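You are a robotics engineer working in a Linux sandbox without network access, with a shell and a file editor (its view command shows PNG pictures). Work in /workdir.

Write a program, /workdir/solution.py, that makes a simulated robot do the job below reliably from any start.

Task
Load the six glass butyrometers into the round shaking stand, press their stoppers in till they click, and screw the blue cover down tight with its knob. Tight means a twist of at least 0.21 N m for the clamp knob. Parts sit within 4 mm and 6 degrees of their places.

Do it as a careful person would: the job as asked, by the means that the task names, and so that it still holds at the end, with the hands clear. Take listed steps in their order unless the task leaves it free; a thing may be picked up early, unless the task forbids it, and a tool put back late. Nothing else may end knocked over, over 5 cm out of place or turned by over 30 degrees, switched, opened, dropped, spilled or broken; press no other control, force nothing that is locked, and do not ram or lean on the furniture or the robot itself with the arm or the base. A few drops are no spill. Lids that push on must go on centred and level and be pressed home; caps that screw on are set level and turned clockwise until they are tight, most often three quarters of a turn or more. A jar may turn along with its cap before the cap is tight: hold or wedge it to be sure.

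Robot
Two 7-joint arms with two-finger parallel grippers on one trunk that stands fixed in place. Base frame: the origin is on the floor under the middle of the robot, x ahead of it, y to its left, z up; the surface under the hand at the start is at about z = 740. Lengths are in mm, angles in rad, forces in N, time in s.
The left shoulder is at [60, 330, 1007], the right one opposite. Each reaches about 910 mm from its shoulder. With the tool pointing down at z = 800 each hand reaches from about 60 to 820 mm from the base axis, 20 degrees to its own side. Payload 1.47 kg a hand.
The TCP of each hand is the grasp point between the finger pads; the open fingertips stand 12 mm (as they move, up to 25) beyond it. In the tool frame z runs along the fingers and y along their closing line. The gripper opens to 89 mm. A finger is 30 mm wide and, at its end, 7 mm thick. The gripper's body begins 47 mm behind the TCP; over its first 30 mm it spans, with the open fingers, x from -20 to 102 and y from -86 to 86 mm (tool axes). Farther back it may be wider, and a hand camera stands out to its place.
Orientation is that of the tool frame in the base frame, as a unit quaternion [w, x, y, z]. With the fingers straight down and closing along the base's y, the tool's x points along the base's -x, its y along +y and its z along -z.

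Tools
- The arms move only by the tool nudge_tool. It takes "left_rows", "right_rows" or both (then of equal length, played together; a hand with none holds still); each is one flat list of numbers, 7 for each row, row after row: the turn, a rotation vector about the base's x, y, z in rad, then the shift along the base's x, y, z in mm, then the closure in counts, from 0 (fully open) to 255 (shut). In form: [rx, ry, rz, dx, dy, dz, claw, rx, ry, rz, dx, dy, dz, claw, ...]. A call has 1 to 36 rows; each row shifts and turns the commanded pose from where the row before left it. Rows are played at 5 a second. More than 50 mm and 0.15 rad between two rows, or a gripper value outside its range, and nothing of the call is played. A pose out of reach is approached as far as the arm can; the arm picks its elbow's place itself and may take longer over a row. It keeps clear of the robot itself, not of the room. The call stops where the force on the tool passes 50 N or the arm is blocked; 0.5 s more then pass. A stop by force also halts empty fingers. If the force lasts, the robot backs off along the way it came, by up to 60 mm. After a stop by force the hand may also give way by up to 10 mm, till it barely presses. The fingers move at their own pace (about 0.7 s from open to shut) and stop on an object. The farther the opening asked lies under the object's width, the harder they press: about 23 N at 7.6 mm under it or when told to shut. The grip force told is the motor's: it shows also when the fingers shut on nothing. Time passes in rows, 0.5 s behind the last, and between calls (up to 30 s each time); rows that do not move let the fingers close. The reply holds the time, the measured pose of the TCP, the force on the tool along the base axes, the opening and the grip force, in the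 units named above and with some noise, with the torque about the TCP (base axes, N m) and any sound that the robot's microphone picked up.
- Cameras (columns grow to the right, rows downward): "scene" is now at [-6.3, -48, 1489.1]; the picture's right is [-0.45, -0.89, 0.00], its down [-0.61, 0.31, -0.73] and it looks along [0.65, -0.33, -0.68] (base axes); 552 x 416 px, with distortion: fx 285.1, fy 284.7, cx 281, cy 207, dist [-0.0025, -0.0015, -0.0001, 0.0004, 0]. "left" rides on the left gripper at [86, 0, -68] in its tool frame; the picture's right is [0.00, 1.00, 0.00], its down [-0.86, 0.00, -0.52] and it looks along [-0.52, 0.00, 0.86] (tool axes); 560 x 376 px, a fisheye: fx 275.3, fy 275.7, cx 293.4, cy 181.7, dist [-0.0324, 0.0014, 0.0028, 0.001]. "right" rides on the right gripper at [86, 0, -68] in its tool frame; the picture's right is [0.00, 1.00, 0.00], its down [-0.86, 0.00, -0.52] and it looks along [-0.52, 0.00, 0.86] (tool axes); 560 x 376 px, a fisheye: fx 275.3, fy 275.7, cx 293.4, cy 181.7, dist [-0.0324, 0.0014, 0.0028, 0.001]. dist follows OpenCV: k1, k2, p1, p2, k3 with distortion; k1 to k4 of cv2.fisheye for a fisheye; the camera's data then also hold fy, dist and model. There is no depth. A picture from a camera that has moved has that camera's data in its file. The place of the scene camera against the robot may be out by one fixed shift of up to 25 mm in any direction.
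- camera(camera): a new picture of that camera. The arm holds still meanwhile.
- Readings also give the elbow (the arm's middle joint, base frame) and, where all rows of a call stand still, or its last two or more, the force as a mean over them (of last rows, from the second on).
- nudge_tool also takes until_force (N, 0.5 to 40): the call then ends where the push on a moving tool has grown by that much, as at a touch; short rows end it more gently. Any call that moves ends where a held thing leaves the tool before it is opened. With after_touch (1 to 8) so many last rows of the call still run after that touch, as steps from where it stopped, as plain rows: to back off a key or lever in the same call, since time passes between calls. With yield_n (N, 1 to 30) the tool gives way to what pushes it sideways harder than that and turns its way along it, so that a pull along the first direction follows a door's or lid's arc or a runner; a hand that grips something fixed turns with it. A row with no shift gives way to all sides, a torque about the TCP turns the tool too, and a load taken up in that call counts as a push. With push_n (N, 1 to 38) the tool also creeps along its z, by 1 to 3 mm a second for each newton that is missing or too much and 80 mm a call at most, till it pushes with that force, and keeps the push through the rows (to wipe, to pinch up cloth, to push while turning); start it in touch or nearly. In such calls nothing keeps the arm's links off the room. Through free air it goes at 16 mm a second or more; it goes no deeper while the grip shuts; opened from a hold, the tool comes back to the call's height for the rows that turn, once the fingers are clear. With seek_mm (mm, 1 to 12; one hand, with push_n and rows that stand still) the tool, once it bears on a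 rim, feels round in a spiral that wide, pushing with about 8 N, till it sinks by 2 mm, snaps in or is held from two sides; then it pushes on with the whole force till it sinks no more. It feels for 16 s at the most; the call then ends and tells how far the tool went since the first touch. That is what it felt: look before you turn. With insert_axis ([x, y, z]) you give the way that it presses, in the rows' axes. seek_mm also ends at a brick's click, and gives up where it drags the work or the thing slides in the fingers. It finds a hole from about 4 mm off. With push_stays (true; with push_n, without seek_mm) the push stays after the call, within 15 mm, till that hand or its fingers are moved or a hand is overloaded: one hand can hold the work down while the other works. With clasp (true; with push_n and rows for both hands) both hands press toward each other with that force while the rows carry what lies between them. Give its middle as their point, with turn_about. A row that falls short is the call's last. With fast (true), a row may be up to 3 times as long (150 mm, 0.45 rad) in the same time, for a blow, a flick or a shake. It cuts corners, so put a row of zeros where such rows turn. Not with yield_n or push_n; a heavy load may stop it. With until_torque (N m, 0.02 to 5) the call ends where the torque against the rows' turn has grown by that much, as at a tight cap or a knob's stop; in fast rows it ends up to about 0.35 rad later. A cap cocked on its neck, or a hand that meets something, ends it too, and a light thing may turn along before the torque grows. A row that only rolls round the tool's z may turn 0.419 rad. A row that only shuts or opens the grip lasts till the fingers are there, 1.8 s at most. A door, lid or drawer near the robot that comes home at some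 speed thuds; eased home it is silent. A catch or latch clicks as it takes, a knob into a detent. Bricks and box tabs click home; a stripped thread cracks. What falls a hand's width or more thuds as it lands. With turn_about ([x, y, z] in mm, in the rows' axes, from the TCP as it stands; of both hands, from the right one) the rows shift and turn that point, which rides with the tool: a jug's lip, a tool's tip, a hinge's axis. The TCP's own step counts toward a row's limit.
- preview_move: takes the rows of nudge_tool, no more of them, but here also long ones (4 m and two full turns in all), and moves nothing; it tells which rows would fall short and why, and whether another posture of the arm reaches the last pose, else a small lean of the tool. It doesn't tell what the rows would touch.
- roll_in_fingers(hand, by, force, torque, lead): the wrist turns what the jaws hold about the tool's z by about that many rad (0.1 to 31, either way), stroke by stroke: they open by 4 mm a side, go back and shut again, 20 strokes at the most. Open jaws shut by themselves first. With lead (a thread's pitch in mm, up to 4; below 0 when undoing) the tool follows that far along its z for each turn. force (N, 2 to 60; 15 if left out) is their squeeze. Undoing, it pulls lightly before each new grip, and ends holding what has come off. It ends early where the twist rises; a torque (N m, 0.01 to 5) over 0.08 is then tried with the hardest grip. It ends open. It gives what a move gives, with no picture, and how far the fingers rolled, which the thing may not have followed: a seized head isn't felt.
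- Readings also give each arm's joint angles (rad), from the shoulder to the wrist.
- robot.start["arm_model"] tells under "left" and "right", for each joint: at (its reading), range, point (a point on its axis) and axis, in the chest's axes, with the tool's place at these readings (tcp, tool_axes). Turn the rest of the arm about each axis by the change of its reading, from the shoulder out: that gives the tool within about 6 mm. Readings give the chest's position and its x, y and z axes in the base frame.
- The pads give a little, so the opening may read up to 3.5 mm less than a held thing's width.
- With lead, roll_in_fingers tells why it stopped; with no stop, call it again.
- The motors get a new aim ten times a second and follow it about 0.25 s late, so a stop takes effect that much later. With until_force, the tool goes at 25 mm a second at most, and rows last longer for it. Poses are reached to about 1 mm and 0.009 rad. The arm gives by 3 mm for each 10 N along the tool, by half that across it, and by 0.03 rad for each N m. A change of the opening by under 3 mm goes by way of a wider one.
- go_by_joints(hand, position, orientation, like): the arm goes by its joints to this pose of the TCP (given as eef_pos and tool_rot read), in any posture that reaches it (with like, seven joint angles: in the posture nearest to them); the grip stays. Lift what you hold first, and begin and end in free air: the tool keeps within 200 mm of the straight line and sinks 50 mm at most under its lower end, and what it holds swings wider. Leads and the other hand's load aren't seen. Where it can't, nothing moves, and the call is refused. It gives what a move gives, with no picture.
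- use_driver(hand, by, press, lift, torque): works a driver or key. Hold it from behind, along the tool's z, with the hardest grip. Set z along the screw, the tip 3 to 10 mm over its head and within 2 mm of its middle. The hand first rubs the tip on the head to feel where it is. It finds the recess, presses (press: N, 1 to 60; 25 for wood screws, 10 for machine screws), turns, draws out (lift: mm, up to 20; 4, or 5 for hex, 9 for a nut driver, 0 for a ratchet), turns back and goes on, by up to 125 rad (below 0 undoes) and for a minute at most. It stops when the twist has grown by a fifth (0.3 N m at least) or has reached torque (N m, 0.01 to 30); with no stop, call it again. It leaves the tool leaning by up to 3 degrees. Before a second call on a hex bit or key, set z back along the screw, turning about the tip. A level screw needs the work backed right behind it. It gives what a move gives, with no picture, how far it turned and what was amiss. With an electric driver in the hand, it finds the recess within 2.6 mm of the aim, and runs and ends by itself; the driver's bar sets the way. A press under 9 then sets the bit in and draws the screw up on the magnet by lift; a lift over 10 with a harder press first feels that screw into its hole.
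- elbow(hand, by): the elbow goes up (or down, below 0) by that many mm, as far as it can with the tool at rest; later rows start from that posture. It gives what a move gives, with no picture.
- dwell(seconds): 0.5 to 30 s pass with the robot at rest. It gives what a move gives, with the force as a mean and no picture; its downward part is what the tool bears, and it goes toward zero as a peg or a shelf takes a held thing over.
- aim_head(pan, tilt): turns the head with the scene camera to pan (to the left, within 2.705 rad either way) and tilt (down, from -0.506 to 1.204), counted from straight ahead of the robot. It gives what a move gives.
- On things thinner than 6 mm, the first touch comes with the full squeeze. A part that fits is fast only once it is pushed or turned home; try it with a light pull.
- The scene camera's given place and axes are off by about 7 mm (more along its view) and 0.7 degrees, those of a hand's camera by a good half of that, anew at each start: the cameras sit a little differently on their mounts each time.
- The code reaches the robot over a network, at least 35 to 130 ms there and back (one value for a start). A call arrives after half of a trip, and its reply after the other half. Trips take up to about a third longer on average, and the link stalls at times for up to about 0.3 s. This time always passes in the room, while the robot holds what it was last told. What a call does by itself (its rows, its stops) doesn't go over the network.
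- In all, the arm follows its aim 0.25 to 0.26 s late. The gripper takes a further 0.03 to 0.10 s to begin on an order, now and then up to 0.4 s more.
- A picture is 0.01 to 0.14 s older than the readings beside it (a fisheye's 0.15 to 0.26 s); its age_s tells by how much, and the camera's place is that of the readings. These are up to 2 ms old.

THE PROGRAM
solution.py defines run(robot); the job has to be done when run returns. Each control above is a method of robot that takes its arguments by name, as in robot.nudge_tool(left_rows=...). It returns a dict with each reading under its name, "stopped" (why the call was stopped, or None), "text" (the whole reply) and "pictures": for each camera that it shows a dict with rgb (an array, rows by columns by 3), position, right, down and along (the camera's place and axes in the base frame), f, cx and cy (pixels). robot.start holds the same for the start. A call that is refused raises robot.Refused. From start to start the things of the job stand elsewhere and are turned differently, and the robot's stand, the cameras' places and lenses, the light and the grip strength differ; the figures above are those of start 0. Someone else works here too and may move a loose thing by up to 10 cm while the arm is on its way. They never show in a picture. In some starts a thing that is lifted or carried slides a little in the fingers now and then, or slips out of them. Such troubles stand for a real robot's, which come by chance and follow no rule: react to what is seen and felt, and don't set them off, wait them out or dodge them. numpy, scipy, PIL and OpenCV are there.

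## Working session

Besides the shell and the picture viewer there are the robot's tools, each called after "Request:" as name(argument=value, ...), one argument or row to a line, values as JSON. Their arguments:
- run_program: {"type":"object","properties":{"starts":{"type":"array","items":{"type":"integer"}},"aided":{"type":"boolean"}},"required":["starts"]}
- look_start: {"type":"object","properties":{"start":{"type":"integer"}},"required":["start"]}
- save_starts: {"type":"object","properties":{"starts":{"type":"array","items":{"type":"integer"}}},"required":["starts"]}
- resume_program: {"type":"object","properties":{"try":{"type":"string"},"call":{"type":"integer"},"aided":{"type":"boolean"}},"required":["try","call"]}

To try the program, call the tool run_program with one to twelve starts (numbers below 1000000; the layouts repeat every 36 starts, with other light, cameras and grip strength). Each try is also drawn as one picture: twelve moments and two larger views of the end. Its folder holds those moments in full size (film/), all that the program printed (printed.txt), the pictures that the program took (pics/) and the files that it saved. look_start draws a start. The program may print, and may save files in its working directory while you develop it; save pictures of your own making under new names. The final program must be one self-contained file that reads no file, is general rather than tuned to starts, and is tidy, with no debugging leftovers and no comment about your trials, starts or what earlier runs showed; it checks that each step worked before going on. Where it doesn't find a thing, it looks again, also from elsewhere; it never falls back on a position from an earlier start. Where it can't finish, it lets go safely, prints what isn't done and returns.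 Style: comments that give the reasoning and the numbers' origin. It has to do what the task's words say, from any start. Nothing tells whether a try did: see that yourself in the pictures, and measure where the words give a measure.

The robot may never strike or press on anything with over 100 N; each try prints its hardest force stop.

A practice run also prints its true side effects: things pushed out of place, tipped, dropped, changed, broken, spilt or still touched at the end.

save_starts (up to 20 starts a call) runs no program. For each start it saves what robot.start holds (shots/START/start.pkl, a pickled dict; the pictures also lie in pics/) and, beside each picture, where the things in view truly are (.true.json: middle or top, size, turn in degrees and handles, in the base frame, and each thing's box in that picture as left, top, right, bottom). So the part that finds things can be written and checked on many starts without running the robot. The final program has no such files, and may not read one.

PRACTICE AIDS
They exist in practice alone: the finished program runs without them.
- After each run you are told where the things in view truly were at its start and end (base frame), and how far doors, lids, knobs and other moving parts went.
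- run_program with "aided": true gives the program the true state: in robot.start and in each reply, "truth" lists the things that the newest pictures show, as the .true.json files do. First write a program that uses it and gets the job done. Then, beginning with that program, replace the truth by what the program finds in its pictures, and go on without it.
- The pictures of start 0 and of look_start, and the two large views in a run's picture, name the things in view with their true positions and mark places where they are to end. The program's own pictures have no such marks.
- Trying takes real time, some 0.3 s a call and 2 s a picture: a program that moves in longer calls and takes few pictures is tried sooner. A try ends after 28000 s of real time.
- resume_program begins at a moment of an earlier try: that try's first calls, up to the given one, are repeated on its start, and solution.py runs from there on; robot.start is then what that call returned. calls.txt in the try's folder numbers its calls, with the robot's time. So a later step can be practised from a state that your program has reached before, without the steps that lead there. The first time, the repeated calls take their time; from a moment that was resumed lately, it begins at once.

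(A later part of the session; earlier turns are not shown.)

```bash
cd /workdir && ls dev runs | head -100 && wc -l dev/main.py && cat dev/mk.sh && cat dev/wrap.py
```

```text
dev:
bundle.pkl
crop.py
ev.py
exp.py
geo.py
kin.py
lib0.py
lib1.py
lik.py
lik2.py
logs.py
m1.py
m2.py
m3.py
m4.py
main.py
main_v1.py
main_v2.py
mk.sh
mount0.npy
mounts.pkl
p1.py
plan.py
proto.py
rp.py
s1.py
s10.py
s11.py
s12.py
s13.py
s14.py
s2.py
s3.py
s4.py
s5.py
s6.py
s7.py
s8.py
s9.py
see.py
sheet.py
skel.py
strays.pkl
summ.py
t1.py
t10.py
t2.py
t3.py
t4.py
t5.py
t6.py
t7.py
t8.py
t9.py
tr.py
u1.py
u2.py
u3.py
wrap.py
x1.py
x2.py
x3.py

runs:
003_start0
004_start0
005_start0
006_start0
007_start0
008_start0
009_start0
010_start0
011_start0
012_start0
013_start1
013_start2
013_start3
014_start14
014_start15
014_start20
014_start25
014_start28
014_start4
014_start7
014_start8
015_start14
015_start15
015_start20
015_start4
015_start7
015_start8
016_start14
016_start15
016_start20
016_start7
017_start1
018_start1
019_start1
019_start5
1556 dev/main.py
cat dev/main.py dev/wrap.py $1 > solution.py; python -B -c "import solution"; rm -f out.txt; date


# ======== development wrapper (not part of the program) ========
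import pickle as _pk, traceback as _tb, builtins as _bi, time as _time
np.set_printoptions(suppress=True, linewidth=200, precision=1)
_OUT = open('out.txt', 'w'); _LOG = []; _ST = dict(n=0, t=0, truth=None, depth=0, tag='')
def _say(*a):
    _bi.print('[%d %.0f]' % (_ST['n'], _ST['t']), ' ' * _ST['depth'], *a, file=_OUT); _OUT.flush()
def print(*a):
    _say('!!!', *a); _bi.print('[%d]' % _ST['n'], *a)
class _Rec:
    def __init__(s, r): s._r = r; s.start = r.start; s.Refused = r.Refused; _LOG.append(('start', {}, s.pack(r.start), ''))
    def pack(s, r):
        r = dict(r); r['pictures'] = {c: {k: (cv2.imencode('.png', v)[1] if k == 'rgb' else v) for k, v in p.items()} for c, p in (r.get('pictures') or {}).items()}
        return r
    def __getattr__(s, name):
        f = getattr(s._r, name)
        def call(**kw):
            _ST['n'] += 1
            try: r = f(**kw)
            except s.Refused as e: _say('REFUSED', name, str(e)[:200]); raise
            _ST['t'] = r.get('t', _ST['t']) or _ST['t']
            if name == 'camera': _ST['truth'] = r.get('truth')
            _LOG.append((name, kw, s.pack(r), _ST['tag']))
            txt = r['text']; heard = [l for l in txt.split('\n') if 'heard' in l]
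            if r.get('stopped') or heard or name == 'roll_in_fingers' or 'seek_mm' in kw:
                _say('   >', name, {k: v for k, v in kw.items() if 'rows' not in k}, '|', (r.get('stopped') or '').split(';')[0].replace('the force on the tool changed by as much as was asked','touch').replace('stopped in ','').replace(' (right hand)',''), '|', heard, 'F', r.get('right_force'), 'z', r.get('right_eef_pos'), [l[:200] for l in txt.split('\n') if not l.startswith(('t:', 'left_', 'right_', 'chest', 'head', 'stopped', 'heard'))] if name == 'roll_in_fingers' or 'seek_mm' in kw else '')
            r = dict(r); r.pop('truth', None)
            return r
        return call
def _fmt(v):
    if isinstance(v, Kind): return v.name
    if isinstance(v, View): return 'view'
    if isinstance(v, np.ndarray) and v.shape == (3, 3): return 'R(az%.0f,t%.0f)' % (np.degrees(np.arctan2(v[1, 0], v[0, 0])), np.degrees(np.arccos(np.clip(-v[2, 2], -1, 1))))
    if isinstance(v, Fit): return 'Fit(%s %.2f %d)' % (v.values[:3], v.support, v.seen)
    if isinstance(v, (list, tuple)): return '[%d]' % len(v)
    if isinstance(v, dict): return str({_fmt(k): np.round(x).tolist() for k, x in v.items()})
    if isinstance(v, (float, np.floating)): return '%.1f' % v
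    return str(v)
_NAME = {'butyrometer': 'butyrometer', 'stopper': 'rubber stopper', 'cover': 'stand cover', 'knob': 'clamp knob'}
def _near(name, p):
    T = [t for t in (_ST['truth'] or []) if t['name'] == name]
    return min(T, key=lambda t: np.linalg.norm(np.array(t['centre'])[:len(p)] - p)) if T else None
def _trace(cls, name):
    f = getattr(cls, name)
    def g(self, *a, **k):
        _say(name, *[_fmt(x) for x in a]); _ST['depth'] += 1; old = _ST['tag']; _ST['tag'] = old + '/' + name
        try: r = f(self, *a, **k)
        finally: _ST['depth'] -= 1; _ST['tag'] = old
        extra = []
        if name in ('pick', 'measure_load', 'lower', 'thread_on', 'align', 'carry', 'carry_tube') and self.load:
            top = self.load_top(); extra = ['top', top, 'w', self.hand.opening]
            if name == 'measure_load':
                t = _near(_NAME[self.load.kind.name], top)
                if t: extra += ['TRUE', t['centre'], t['foot_top_z'], 'tilt', t['tilt'], 'yaw', t['yaw']]
        if name in ('follow_stand', 'calibrate', 'stopper_heights', 'survey'):
            extra = ['stand', self.stand[:2], '%.1f' % np.degrees(self.stand[2])]; t = _near('shaking stand', self.stand[:2])
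            if t: extra += ['TRUE', t['centre'][:2], t['yaw']]
        if name == 'calibrate': extra += [self.hand.camera.mount[:3], 1000 * self.hand.camera.mount[3:], self.grip_middle]
        if r is not None or extra: _say(' =', name, _fmt(r), *extra)
        return r
    setattr(cls, name, g)
for _n in ('survey take_posts find_stand calibrate find_parts follow_stand check_stand pick carry carry_tube measure_load lower lower_tube set_down free_hand withdraw '
           'load_tube fit_stopper press_stopper stopper_heights fit_cover thread_on height_of set_knob tighten_knob screw_down').split():
    if hasattr(Job, _n): _trace(Job, _n)
_fit = fit
def fit(views, *a, **k):
    r = _fit(views, *a, **k)
    if 'survey' not in _ST['tag']: _say('  fit', _fmt(r))
    return r
_pt = pocket_turn
def pocket_turn(*a):
    r = _pt(*a); _say('  pocket', np.degrees(r).round(2)); return r
_run = run
def run(robot):
    try: _run(_Rec(robot))
    except BaseException: _say(_tb.format_exc()); _bi.print(_tb.format_exc()[-600:])
    finally: _pk.dump(_LOG, open('log.pkl', 'wb'))
```

```bash
cd /workdir && sed -n 1,520p dev/main.py
```

```text
"""Load six butyrometers into the shaking stand, stopper them and clamp the cover on.

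The right hand does the work and finds everything with its own camera.  The left
hand only lends its camera, to see the pockets in the underside of the cover.

All parts are round and stand upright, so each is modelled as a few level circles.
A coarse search by colour or by edges proposes places; fitting the circles to the
edges in the pictures then measures and confirms them.

Every step is checked.  A failed check raises Trouble: the hand puts back what it
holds, looks over the table anew and takes that step again.

Lengths are in mm and in the base frame.  Angles are in rad, but the azimuth and
tilt of the tool are in degrees.
"""
from collections import namedtuple

import cv2
import numpy as np
from scipy.ndimage import distance_transform_edt, map_coordinates, maximum_filter, spline_filter
from scipy.optimize import least_squares
from scipy.spatial.transform import Rotation


class Trouble(Exception):
    """A step did not go as it should."""


# ---------------------------------------------------------------- the parts
# The table's height is given.  The sizes of the parts are as measured in
# calibrated pictures and by touch.

TABLE = 740.0
TRAY = TABLE + 18             # top of the stoppers' trays
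RACK = TABLE + 123.5          # upper plate of the tubes' racks
PLATE = TABLE + 126.2         # upper plate of the stand
POST_TOP = TABLE + 203        # the 16 mm post in its middle ...
STUD_TOP = TABLE + 250        # ... goes on as an 8 mm stud
HOLE_CIRCLE = 52.0            # radius on which its six holes lie
TUBE_TOP = TABLE + 196        # the same in the rack and in the stand
TUBE_LENGTH = 190.0
STOPPER_HOME = TUBE_TOP + 14  # top of a stopper that has clicked in
STOPPER_LENGTH = 26.0
COVER_HEIGHT = 30.0           # up to the top of its hub
COVER_HOME = TABLE + 235.5    # hub's top with the stoppers in the 5 mm deep pockets
KNOB_HEIGHT = 23.0
KNOB_SET = TABLE + 266        # knob's top where it rests on the start of the thread
KNOB_HOME = COVER_HOME + KNOB_HEIGHT
THREAD_PITCH = 1.25           # M8
TWIST = 0.29                  # N m: the 0.21 asked for, and four times the sensor's noise

EMPTY, LOADED, STOPPERED = range(3)   # what a hole of the stand holds
UP = np.array([0.0, 0, 1])

# An outline has a row for each circle: x, y, radius, height of the half that is
# farther from the camera, height of the nearer half.  An upright cylinder seen
# from above is bounded by the far half of its top and the near half of its foot.
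UNSEEN = np.nan


def tube_outline(x, y, top):
    """Top of the milk, top of the tan layer under it, and the rack's hole."""
    return np.array([[x, y, 10.65, top - 27.1, top - 27.1],
                     [x, y, 10.5, UNSEEN, top - 61],
                     [x, y, 13.0, UNSEEN, RACK]])


def stopper_outline(x, y, top):
    return np.array([[x, y, 10.0, top - 2, top - 13.7]])


def cover_outline(x, y, top):
    return np.array([[x, y, 71.8, top - 21, top - 21.4]])


def underside_outline(x, y, bottom):
    return np.array([[x, y, 72.0, bottom, bottom + 7]])


def knob_outline(x, y, top):
    return np.array([[x, y, 15.9, top - 2.6, top - 22.8]])


def hole_places(stand):
    angles = stand[2] + np.arange(6) * np.pi / 3
    return stand[:2] + HOLE_CIRCLE * np.c_[np.cos(angles), np.sin(angles)]


def stand_outline(stand, holes):
    """The stand at (x, y, turn), with what its holes hold."""
    rows = [[stand[0], stand[1], 72.0, PLATE, UNSEEN]]
    for (x, y), held in zip(hole_places(stand), holes):
        rows.append([x, y, 12.5, UNSEEN, PLATE])
        if held == LOADED:
            rows.extend(tube_outline(x, y, TUBE_TOP)[:2])
        elif held == STOPPERED:
            rows.extend(stopper_outline(x, y, STOPPER_HOME))
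    return np.array(rows)


# ---------------------------------------------------------------- reach and room

# From the arm model: the shoulder, the length from the TCP back to the flange's
# pivot, the wrist's sideways step there, and the stretched arm up to the wrist.
SHOULDER = np.array([60.0, -330.0, 1007.0])
HAND_LENGTH, WRIST_STEP, ARM_LENGTH = 246.8, 76.0, 648.8
FINGERTIP = 24.0              # so far beyond the TCP the half shut fingers end
FINGER_HALF_WIDTH = 15.0
FULL_OPENING = 89.0
CRUISE = STUD_TOP + 50        # TCP height at which fingers and a small load clear the stud

# Middle and half side of the square of table that the right arm can work on.
WORK_MIDDLE, WORK_HALF = np.array([660.0, -350.0]), 380


def unit(v):
    return v / (np.linalg.norm(v, axis=-1, keepdims=True) + 1e-9)


def among(xy, places, radius):
    return any(np.linalg.norm(place - xy) < radius for place in places)


def lean(azimuth, tilt):
    """Tool pointing down, its camera towards the azimuth, its fingers swung that way by tilt."""
    return Rotation.from_euler("ZY", [azimuth, -tilt], degrees=True).as_matrix() @ np.diag([1.0, -1, -1])


def hand_boxes(opening):
    """One side of the gripper as boxes in the tool frame (low corner, high corner).

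    Five boxes for the finger and its links, three for the body, one for the plug
    at its back and one for the camera.
    """
    h = opening / 2
    return np.array([[-15, h, -18, 15, h + 7, 24], [-9, h + 7, -20, 9, h + 14, 14],
                     [-13, h + 3, -55, 13, h + 19, -13], [-9, h + 19, -45, 9, h + 36, -22],
                     [-9, h + 36, -70, 9, h + 54, -33], [-20, -1, -62, 20, 58, -48],
                     [-25, -1, -75, 25, 58, -62], [-38, -1, -150, 38, 58, -75],
                     [-58, -1, -115, -20, 25, -72], [20, -1, -110, 104, 25, -47]], float)


def pivot_and_wrist(p, R):
    axis = R[:, 2]
    pivot = p - HAND_LENGTH * axis
    inward = SHOULDER - pivot
    return pivot, pivot + WRIST_STEP * unit(inward - axis * (inward @ axis))


def spare_reach(p, R):
    return ARM_LENGTH - np.linalg.norm(pivot_and_wrist(p, R)[1] - SHOULDER)


def within_reach(p, R):
    """p, drawn level towards the shoulder until the arm reaches it with a little to spare."""
    p = np.array(p, float)
    step = 2 * unit((SHOULDER - p) * [1, 1, 0])
    for _ in range(150):
        if spare_reach(p, R) >= 6:
            break
        p += step
    return p


def rod(xy, radius, foot, top):
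    """An upright obstacle as balls: rows of x, y, z, radius."""
    last = top - 0.6 * radius
    return np.array([[*xy[:2], z, radius] for z in [*np.arange(foot, last, radius), last]])


def hoop(xy, radius, z, thickness):
    angles = np.linspace(0, 2 * np.pi, 24, endpoint=False)
    return np.array([[xy[0] + radius * np.cos(a), xy[1] + radius * np.sin(a), z, thickness] for a in angles])


def hand_gap(p, R, opening, balls):
    local = (balls[:, :3] - p) @ R
    local[:, 1] = np.abs(local[:, 1])
    boxes = hand_boxes(opening)
    outside = np.maximum(np.maximum(boxes[:, :3] - local[:, None], local[:, None] - boxes[:, 3:]), 0)
    return (np.linalg.norm(outside, axis=2).min(1) - balls[:, 3]).min()


def arm_gap(p, R, balls):
    """Room round the wrist and the end of the forearm, which are taken as five balls."""
    pivot, wrist = pivot_and_wrist(p, R)
    back = unit(SHOULDER - wrist)
    arm = np.array([[*(pivot + 60 * R[:, 2]), 48], [*pivot, 62], [*wrist, 75],
                    [*(wrist + 70 * back), 75], [*(wrist + 140 * back), 70]])
    return (np.linalg.norm(balls[:, None, :3] - arm[:, :3], axis=2) - arm[:, 3] - balls[:, 3:]).min()


def over_tips(point, R):
    """How high a point of the tool frame is over the lowest corner of the fingers."""
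    return R[2] @ (point - [0, 0, FINGERTIP]) + FINGER_HALF_WIDTH * abs(R[2, 0])


def grasp_point(xy, tip, R):
    """The TCP that sets the pads astride the upright axis at xy, their lowest corner at height tip."""
    # The part of the pads that reaches lowest: 16 mm beyond the TCP, and farther back with more tilt.
    pad = R @ [-np.clip(np.degrees(np.arcsin(R[2, 0])) / 4, -8, 8), 0, 16]
    return np.array([xy[0] - pad[0], xy[1] - pad[1], tip + over_tips(np.zeros(3), R)])


# A place that the hand must get to: the fingertips' height there, how far it must
# be able to rise from it, and the obstacles around it.
Spot = namedtuple("Spot", "xy tip rise balls")


def ease(spot, opening, R):
    """Above 0 where the pose is possible; about 1 with 25 mm of reach to spare, 12 mm
    of room at the hand and 30 mm at the arm, whose elbow the robot places itself."""
    p = grasp_point(spot.xy, spot.tip, R)
    margins = np.array([min(spare_reach(p, R), spare_reach(p + [0, 0, spot.rise], R)) / 25,
                        hand_gap(p, R, opening, spot.balls) / 12, arm_gap(p, R, spot.balls) / 30])
    worst = min(margins.min(), 1)
    return worst + 0.1 * np.minimum(margins, 1.6).sum() if worst > 0 else worst - 1


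def choose_leans(spots, opening, tilts):
    """An orientation for each spot, all of one tilt, so that a part stays upright between them."""
    azimuths = np.arange(-80, 61, 10)     # what the last joint's range allows
    best, best_score = None, -np.inf
    for tilt in tilts:
        eases = np.array([[ease(spot, opening, lean(a, tilt)) for a in azimuths] for spot in spots])
        # Other things being equal: little tilt, and the camera facing away from the shoulder.
        scores = eases - 0.0025 * tilt - 0.0008 * np.abs(azimuths + 20)
        score = scores.max(1).min() + 0.1 * scores.max(1).sum()
        if eases.max(1).min() > 0 and score > best_score:
            best, best_score = [lean(azimuths[i], tilt) for i in scores.argmax(1)], score
    if best is None:
        raise Trouble("the hand has no reach or no room for this")
    return best


Hold = namedtuple("Hold", "ease xy axis R")


def holds(spot, opening, axis, most_tilt=62):
    """The easiest hold on a part with this axis, for each angle between the tool and that axis.

    The fingers close level and square to the axis.  Tilted by under -32 degrees the
    camera would meet the table, by over 62 the gripper's back.
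    """
    best = {}
    for azimuth in range(-110, 61, 5):
        along, across, down = axis @ lean(azimuth, 0)
        slant = np.degrees(np.arctan2(-along, -down))
        for angle in range(-180, 180, 10):
            tilt = (angle + slant + 180) % 360 - 180
            if abs(across) < 0.09 and -32 < tilt < most_tilt:      # the pads straighten 5 degrees of skew
                R = lean(azimuth, tilt)
                hold = Hold(ease(spot, opening, R) - 0.0025 * abs(tilt), spot.xy, axis, R)
                if hold.ease > (best[angle].ease if angle in best else 0):
                    best[angle] = hold
    return best


def easiest_move(here, goals):
    """The two holds that take a part from here to one of the goals in one grip, or None."""
    pairs = [(here[angle], there[angle]) for there in goals for angle in here.keys() & there.keys()]
    return max(pairs, key=lambda pair: min(pair[0].ease, pair[1].ease), default=None)


def pad_point(limits):
    """Where between the pads to hold a thing: as deep as can be while, for each
    (orientation, height) in limits, the fingers reach no more than that below it."""
    points = [np.array([x, 0.0, z]) for z in range(12, 25) for x in sorted(range(-10, 11), key=abs)]
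    return min(points, key=lambda point: max(0, *(over_tips(point, R) - height for R, height in limits)))


def detour(start, end, posts, reachable):
    """A way point that takes a hanging tube from start to end, wide of the posts (x, y, radius)."""
    def gap(a, b):
        along = np.clip((posts[:, :2] - a) @ (b - a) / max((b - a) @ (b - a), 1e-9), 0, 1)
        return (np.linalg.norm(a + along[:, None] * (b - a) - posts[:, :2], axis=1) - posts[:, 2]).min()

    def merit(via):
        # 28 mm from the tube's axis is room enough; beyond that the shorter way wins.
        length = np.linalg.norm(via - start) + np.linalg.norm(end - via)
        return min(gap(start, via), gap(via, end), 28) - 0.02 * length

    options = grid((start + end) / 2, 140, 10, 0)[..., :2].reshape(-1, 2)
    for via in sorted(options, key=merit, reverse=True):
        if reachable(via) and min(gap(start, via), gap(via, end)) > 14:
            return via
    raise Trouble("there is no free way for the tube")


# ---------------------------------------------------------------- seeing

class Camera:
    """What is learnt about a hand camera."""
    PLACE = np.array([86.0, 0, -68])      # in the tool frame, as given

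    def __init__(self):
        self.mount = np.zeros(6)          # shift and turn against its given pose, in its own axes
        self.cast = np.zeros(3)           # colour cast, as logarithms


class View:
    """A fisheye picture, and which of its pixels show the room rather than the hand."""

    def __init__(self, picture, camera, p, R, opening):
        self.camera, self.p, self.R, self.opening = camera, p, R, opening
        self.place = np.array(picture["position"], float)
        self.axes = Rotation.from_matrix(np.array([picture[k] for k in ("right", "down", "along")]).T).as_matrix()
        self.focal = np.array([picture["f"], picture["fy"]])
        self.middle = np.array([picture["cx"], picture["cy"]])
        self.distortion = picture["dist"]
        rgb = picture["rgb"].astype(np.float32)
        # Square roots even out the grain, the power 1.5 leaves a blurred edge in its true
        # place, and differences of logarithms don't depend on the brightness.
        self.tone = np.sqrt(rgb)
        self.splines = [spline_filter(rgb[..., c] ** 1.5) for c in range(3)]
        self.log = np.log(cv2.GaussianBlur(rgb, (0, 0), 0.7) + 4)
        self.mask_hand()

    def mask_hand(self):
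        free = np.zeros(self.tone.shape[:2], np.uint8)
        cv2.circle(free, tuple(int(c) for c in self.middle), int(1.03 * self.focal[0]), 1, -1)  # the lens's circle
        free[[0, -1]] = free[:, [0, -1]] = 0
        lattice = np.stack(np.meshgrid(*[[0, 0.5, 1]] * 3), -1).reshape(-1, 3)
        for box in hand_boxes(self.opening)[:7]:
            for side in (1, -1):
                corners = self.project(self.p + (box[:3] + lattice * (box[3:] - box[:3])) * [1, side, 1] @ self.R.T)
                cv2.fillConvexPoly(free, cv2.convexHull(corners.round().astype(np.int32)), 0)
        self.free = cv2.erode(free, np.ones((5, 5))).astype(np.float32)

    @property
    def eye(self):
        return self.place + self.axes @ self.camera.mount[:3]

    def project(self, points):
        local = (points - self.eye) @ self.axes @ Rotation.from_rotvec(self.camera.mount[3:]).as_matrix()
        radius = np.hypot(local[..., 0], local[..., 1]) + 1e-9
        angle = np.arctan2(radius, local[..., 2])
        # Far outside the picture the polynomial would fold back into it, hence the cap.
        bent = angle * np.polyval([*self.distortion[::-1], 1], np.minimum(angle ** 2, 2.5))
        return local[..., :2] * (bent / radius)[..., None] * self.focal + self.middle

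    def sample(self, image, points):
        """The image's values at a 2-D array of points, and whether each point is in sight."""
        pixels = self.project(points).astype(np.float32)
        return cv2.remap(image, pixels, None, cv2.INTER_LINEAR), cv2.remap(self.free, pixels, None, cv2.INTER_NEAREST)

    def colours(self):
        return np.moveaxis(self.log - self.camera.cast.astype(np.float32), 2, 0)


def ramp(value, low, high):
    return np.clip((value - low) / (high - low), 0, 1)


# Colour maps, from 0 to 1.  Each ramp lies about midway between the part's colour
# and its surroundings', in logarithms of the white-balanced channels.
TABLE_TINT = np.array([-0.175, 0, -0.115])    # the green mat against the gripper's white housing


def orange(view):
    r, g, b = view.colours()
    return ramp(r - g, 0.35, 0.55) * ramp(g - b, 0.15, 0.35)


def blue(view):
    r, g, b = view.colours()
    return ramp(b - np.maximum(r, g), 0.12, 0.3)


def green(view):
    r, g, b = view.colours()
    return ramp(g - (r + b) / 2, 0.06, 0.1) * ramp(g - r, 0.0, 0.05)


def black(view):
    mat = green(view)
    lit = view.log[..., 1][mat * view.free > 0.9]
    return ramp((np.median(lit) if lit.size else 0) - view.log.max(2), 0.1, 0.5) * (1 - mat)


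def white(view):
    return ramp(np.ptp(view.colours(), axis=0), 0.3, 0.15) * (1 - green(view))


def tan(view):
    """How much yellower than grey, leaving out the stoppers' orange."""
    r, g, b = view.colours()
    return np.where(r - g > 0.35, 0, np.minimum(r, g) - b)


def colour_cast(views):
    """The mat covers over half of the table, so the greener half of the table is mat."""
    samples = [view.sample(view.log, grid(WORK_MIDDLE, WORK_HALF, 8, TABLE)) for view in views]
    tints = np.vstack([values[seen > 0] for values, seen in samples])
    tints -= tints[:, 1:2].copy()
    return np.median(tints[tints.sum(1) <= np.median(tints.sum(1))], 0) - TABLE_TINT


def grid(middle, half, step, z):
    steps = np.arange(-half, half + step / 2, step)
    x, y = np.meshgrid(middle[0] + steps, middle[1] + steps, indexing="ij")
    return np.stack([x, y, np.full_like(x, z)], -1)


def top_view(views, colour, points):
    """A colour map on a level plane, averaged over the views: what lies in that plane stays sharp."""
    values, seen = np.moveaxis([view.sample(colour(view), points) for view in views], 1, 0)
    return (values * seen).sum(0) / np.maximum(seen.sum(0), 1)


def peaks(score, least, apart):
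    """Indices of the local maxima, best first."""
    cells = np.argwhere((score == maximum_filter(score, apart)) & (score > least))
    return sorted(map(tuple, cells), key=lambda cell: -score[cell])


CELL = 2    # mm; step of the coarse searches, fine enough for the fit to take over


def search_discs(views, middle, half, colour, z, inner, outer):
    """Places at height z that have the colour out to radius inner, and not just beyond radius outer."""
    points = grid(middle, half, CELL, z)
    radius = np.linalg.norm(grid((0, 0), CELL * (outer // CELL + 4), CELL, 0), axis=-1)
    disc, surround = radius <= inner, (radius >= outer) & (radius <= outer + 6)
    score = cv2.filter2D(top_view(views, colour, points), -1, disc / disc.sum() - surround / surround.sum())
    return [points[cell][:2] for cell in peaks(score, 0.3, 2 * (inner // CELL) + 1)]


def search_stoppers(views, middle, half):
    return search_discs(views, middle, half, orange, TRAY + 9, 7, 15)


def search_fallen_stoppers(views, middle, half):
    """A height midway between those of a stopper on the table and one on a tray serves for both."""
    return search_discs(views, middle, half, orange, TRAY, 7, 18)


def search_cover(views, middle, half, top=TABLE + COVER_HEIGHT):
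    return search_discs(views, middle, half, blue, top - 21, 66, 80)


def search_knob(views, middle, half):
    return search_discs(views, middle, half, black, TABLE + 12, 12, 23)


def search_tubes(views, middle, half):
    """The glass hardly shows; a tube is a tan band over the rack with white milk above it."""
    points = grid(middle, half, CELL, TUBE_TOP - 66.5)
    total = count = 0
    for view in views:
        tint, milk = tan(view), white(view)
        level = (view.eye - points) * [1, 1, 0]
        away, facing = np.linalg.norm(level, axis=-1), unit(level)
        across = np.cross(facing, [0, 0, 1])
        band = np.mean([view.sample(tint, points + 11 * (np.cos(a) * facing + np.sin(a) * across))[0]
                        for a in (-0.7, 0, 0.7)], 0)
        above, above_seen = view.sample(tint, points + 11 * facing + [0, 0, 13])
        below, below_seen = view.sample(tint, points + 16 * facing - [0, 0, 6])
        column = np.min([view.sample(milk, points + [0, 0, z])[0] for z in (22, 30, 39)], 0)
        # From straight above the milk hides the band, and from afar it is too thin.
        usable = above_seen * below_seen * (away > 0.25 * (view.eye[2] - PLATE)) * (away < 420)
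        total = total + usable * column * np.clip(band - np.maximum(above, below), -0.1, 0.3)
        count = count + usable
    score = total / np.maximum(count, min(len(views), 2))
    return [points[cell][:2] for cell in peaks(score, 0.04, 11)]


def search_stand(views, middle, half, holes, turn):
    """Likely poses of the stand, within 30 degrees of turn.

    Its steel may look white, grey or green, so only the directions of edges count.
    They are held as complex numbers of twice their angle, which drops their sign.
    """
    turns = turn + np.radians(np.arange(-30, 30, 3))
    outlines = [stand_outline(np.array([0, 0, t]), holes) for t in turns]
    heights = np.fmax(outlines[0][:, 3], outlines[0][:, 4])
    offsets = grid((0, 0), 78, CELL, 0) @ [1, 1j, 0]
    scores = weight = 0
    for z in np.unique(heights):
        points = grid(middle, half, CELL, z)
        total = count = 0
        for view in views:
            tones, seen = view.sample(view.tone, points)
            dx, dy = np.gradient(cv2.GaussianBlur(tones, (0, 0), 0.8), axis=(0, 1))
            edge = ((dx + 1j * dy) ** 2).sum(2)
            total, count = total + seen * edge / (np.abs(edge) + 0.25), count + seen
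        field = total / np.maximum(count, 1)
        matches = []
        for outline in outlines:
            rays = [(offsets - complex(x, y), r) for x, y, r in outline[heights == z, :3]]
            rings = sum(np.exp(-0.5 * ((np.abs(ray) - r) / 1.5) ** 2 + 2j * np.angle(ray)) for ray, r in rays)
            matches.append(cv2.filter2D(field.real, -1, rings.real) + cv2.filter2D(field.imag, -1, rings.imag))
        scores, weight = scores + np.array(matches), weight + np.abs(rings).sum()
    return [np.array([*points[cell][:2], turns[scores[:, cell[0], cell[1]].argmax()]])
            for cell in peaks(scores.max(0) / weight, 0.1, 13)]


# Each of the two ways to trace a model in a view returns a function that gives
# points on the model's outline, and the outline's normals there in the picture.

def trace_circles(view, outline):
    middles = np.c_[outline[:, :2], np.fmax(outline[:, 3], outline[:, 4])]
    # A point for about every third pixel.
    counts = np.clip(2 * view.focal[0] * outline[:, 2] / np.linalg.norm(middles - view.eye, axis=1), 20, 120).astype(int)
    circle = np.repeat(np.arange(len(outline)), counts)
    angles = np.concatenate([np.arange(n) * 2 * np.pi / n for n in counts])
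    outward = np.c_[np.cos(angles), np.sin(angles)]
    far = ((outline[circle, :2] + outline[circle, 2:3] * outward - view.eye[:2]) * outward).sum(1) > 0
    column = np.where(far, 3, 4)
    shown = np.isfinite(outline[circle, column])
    circle, outward, column = circle[shown], outward[shown], column[shown]

    def locate(rows):
        return np.c_[rows[circle, :2] + rows[circle, 2:3] * outward, rows[circle, column]]

    onward = np.cross([0, 0, 0.1], np.c_[outward, np.zeros(len(outward))])
    return locate, unit(view.project(locate(outline) + onward) - view.project(locate(outline)))[:, ::-1] * [1, -1]


def trace_cylinders(view, rims):
```

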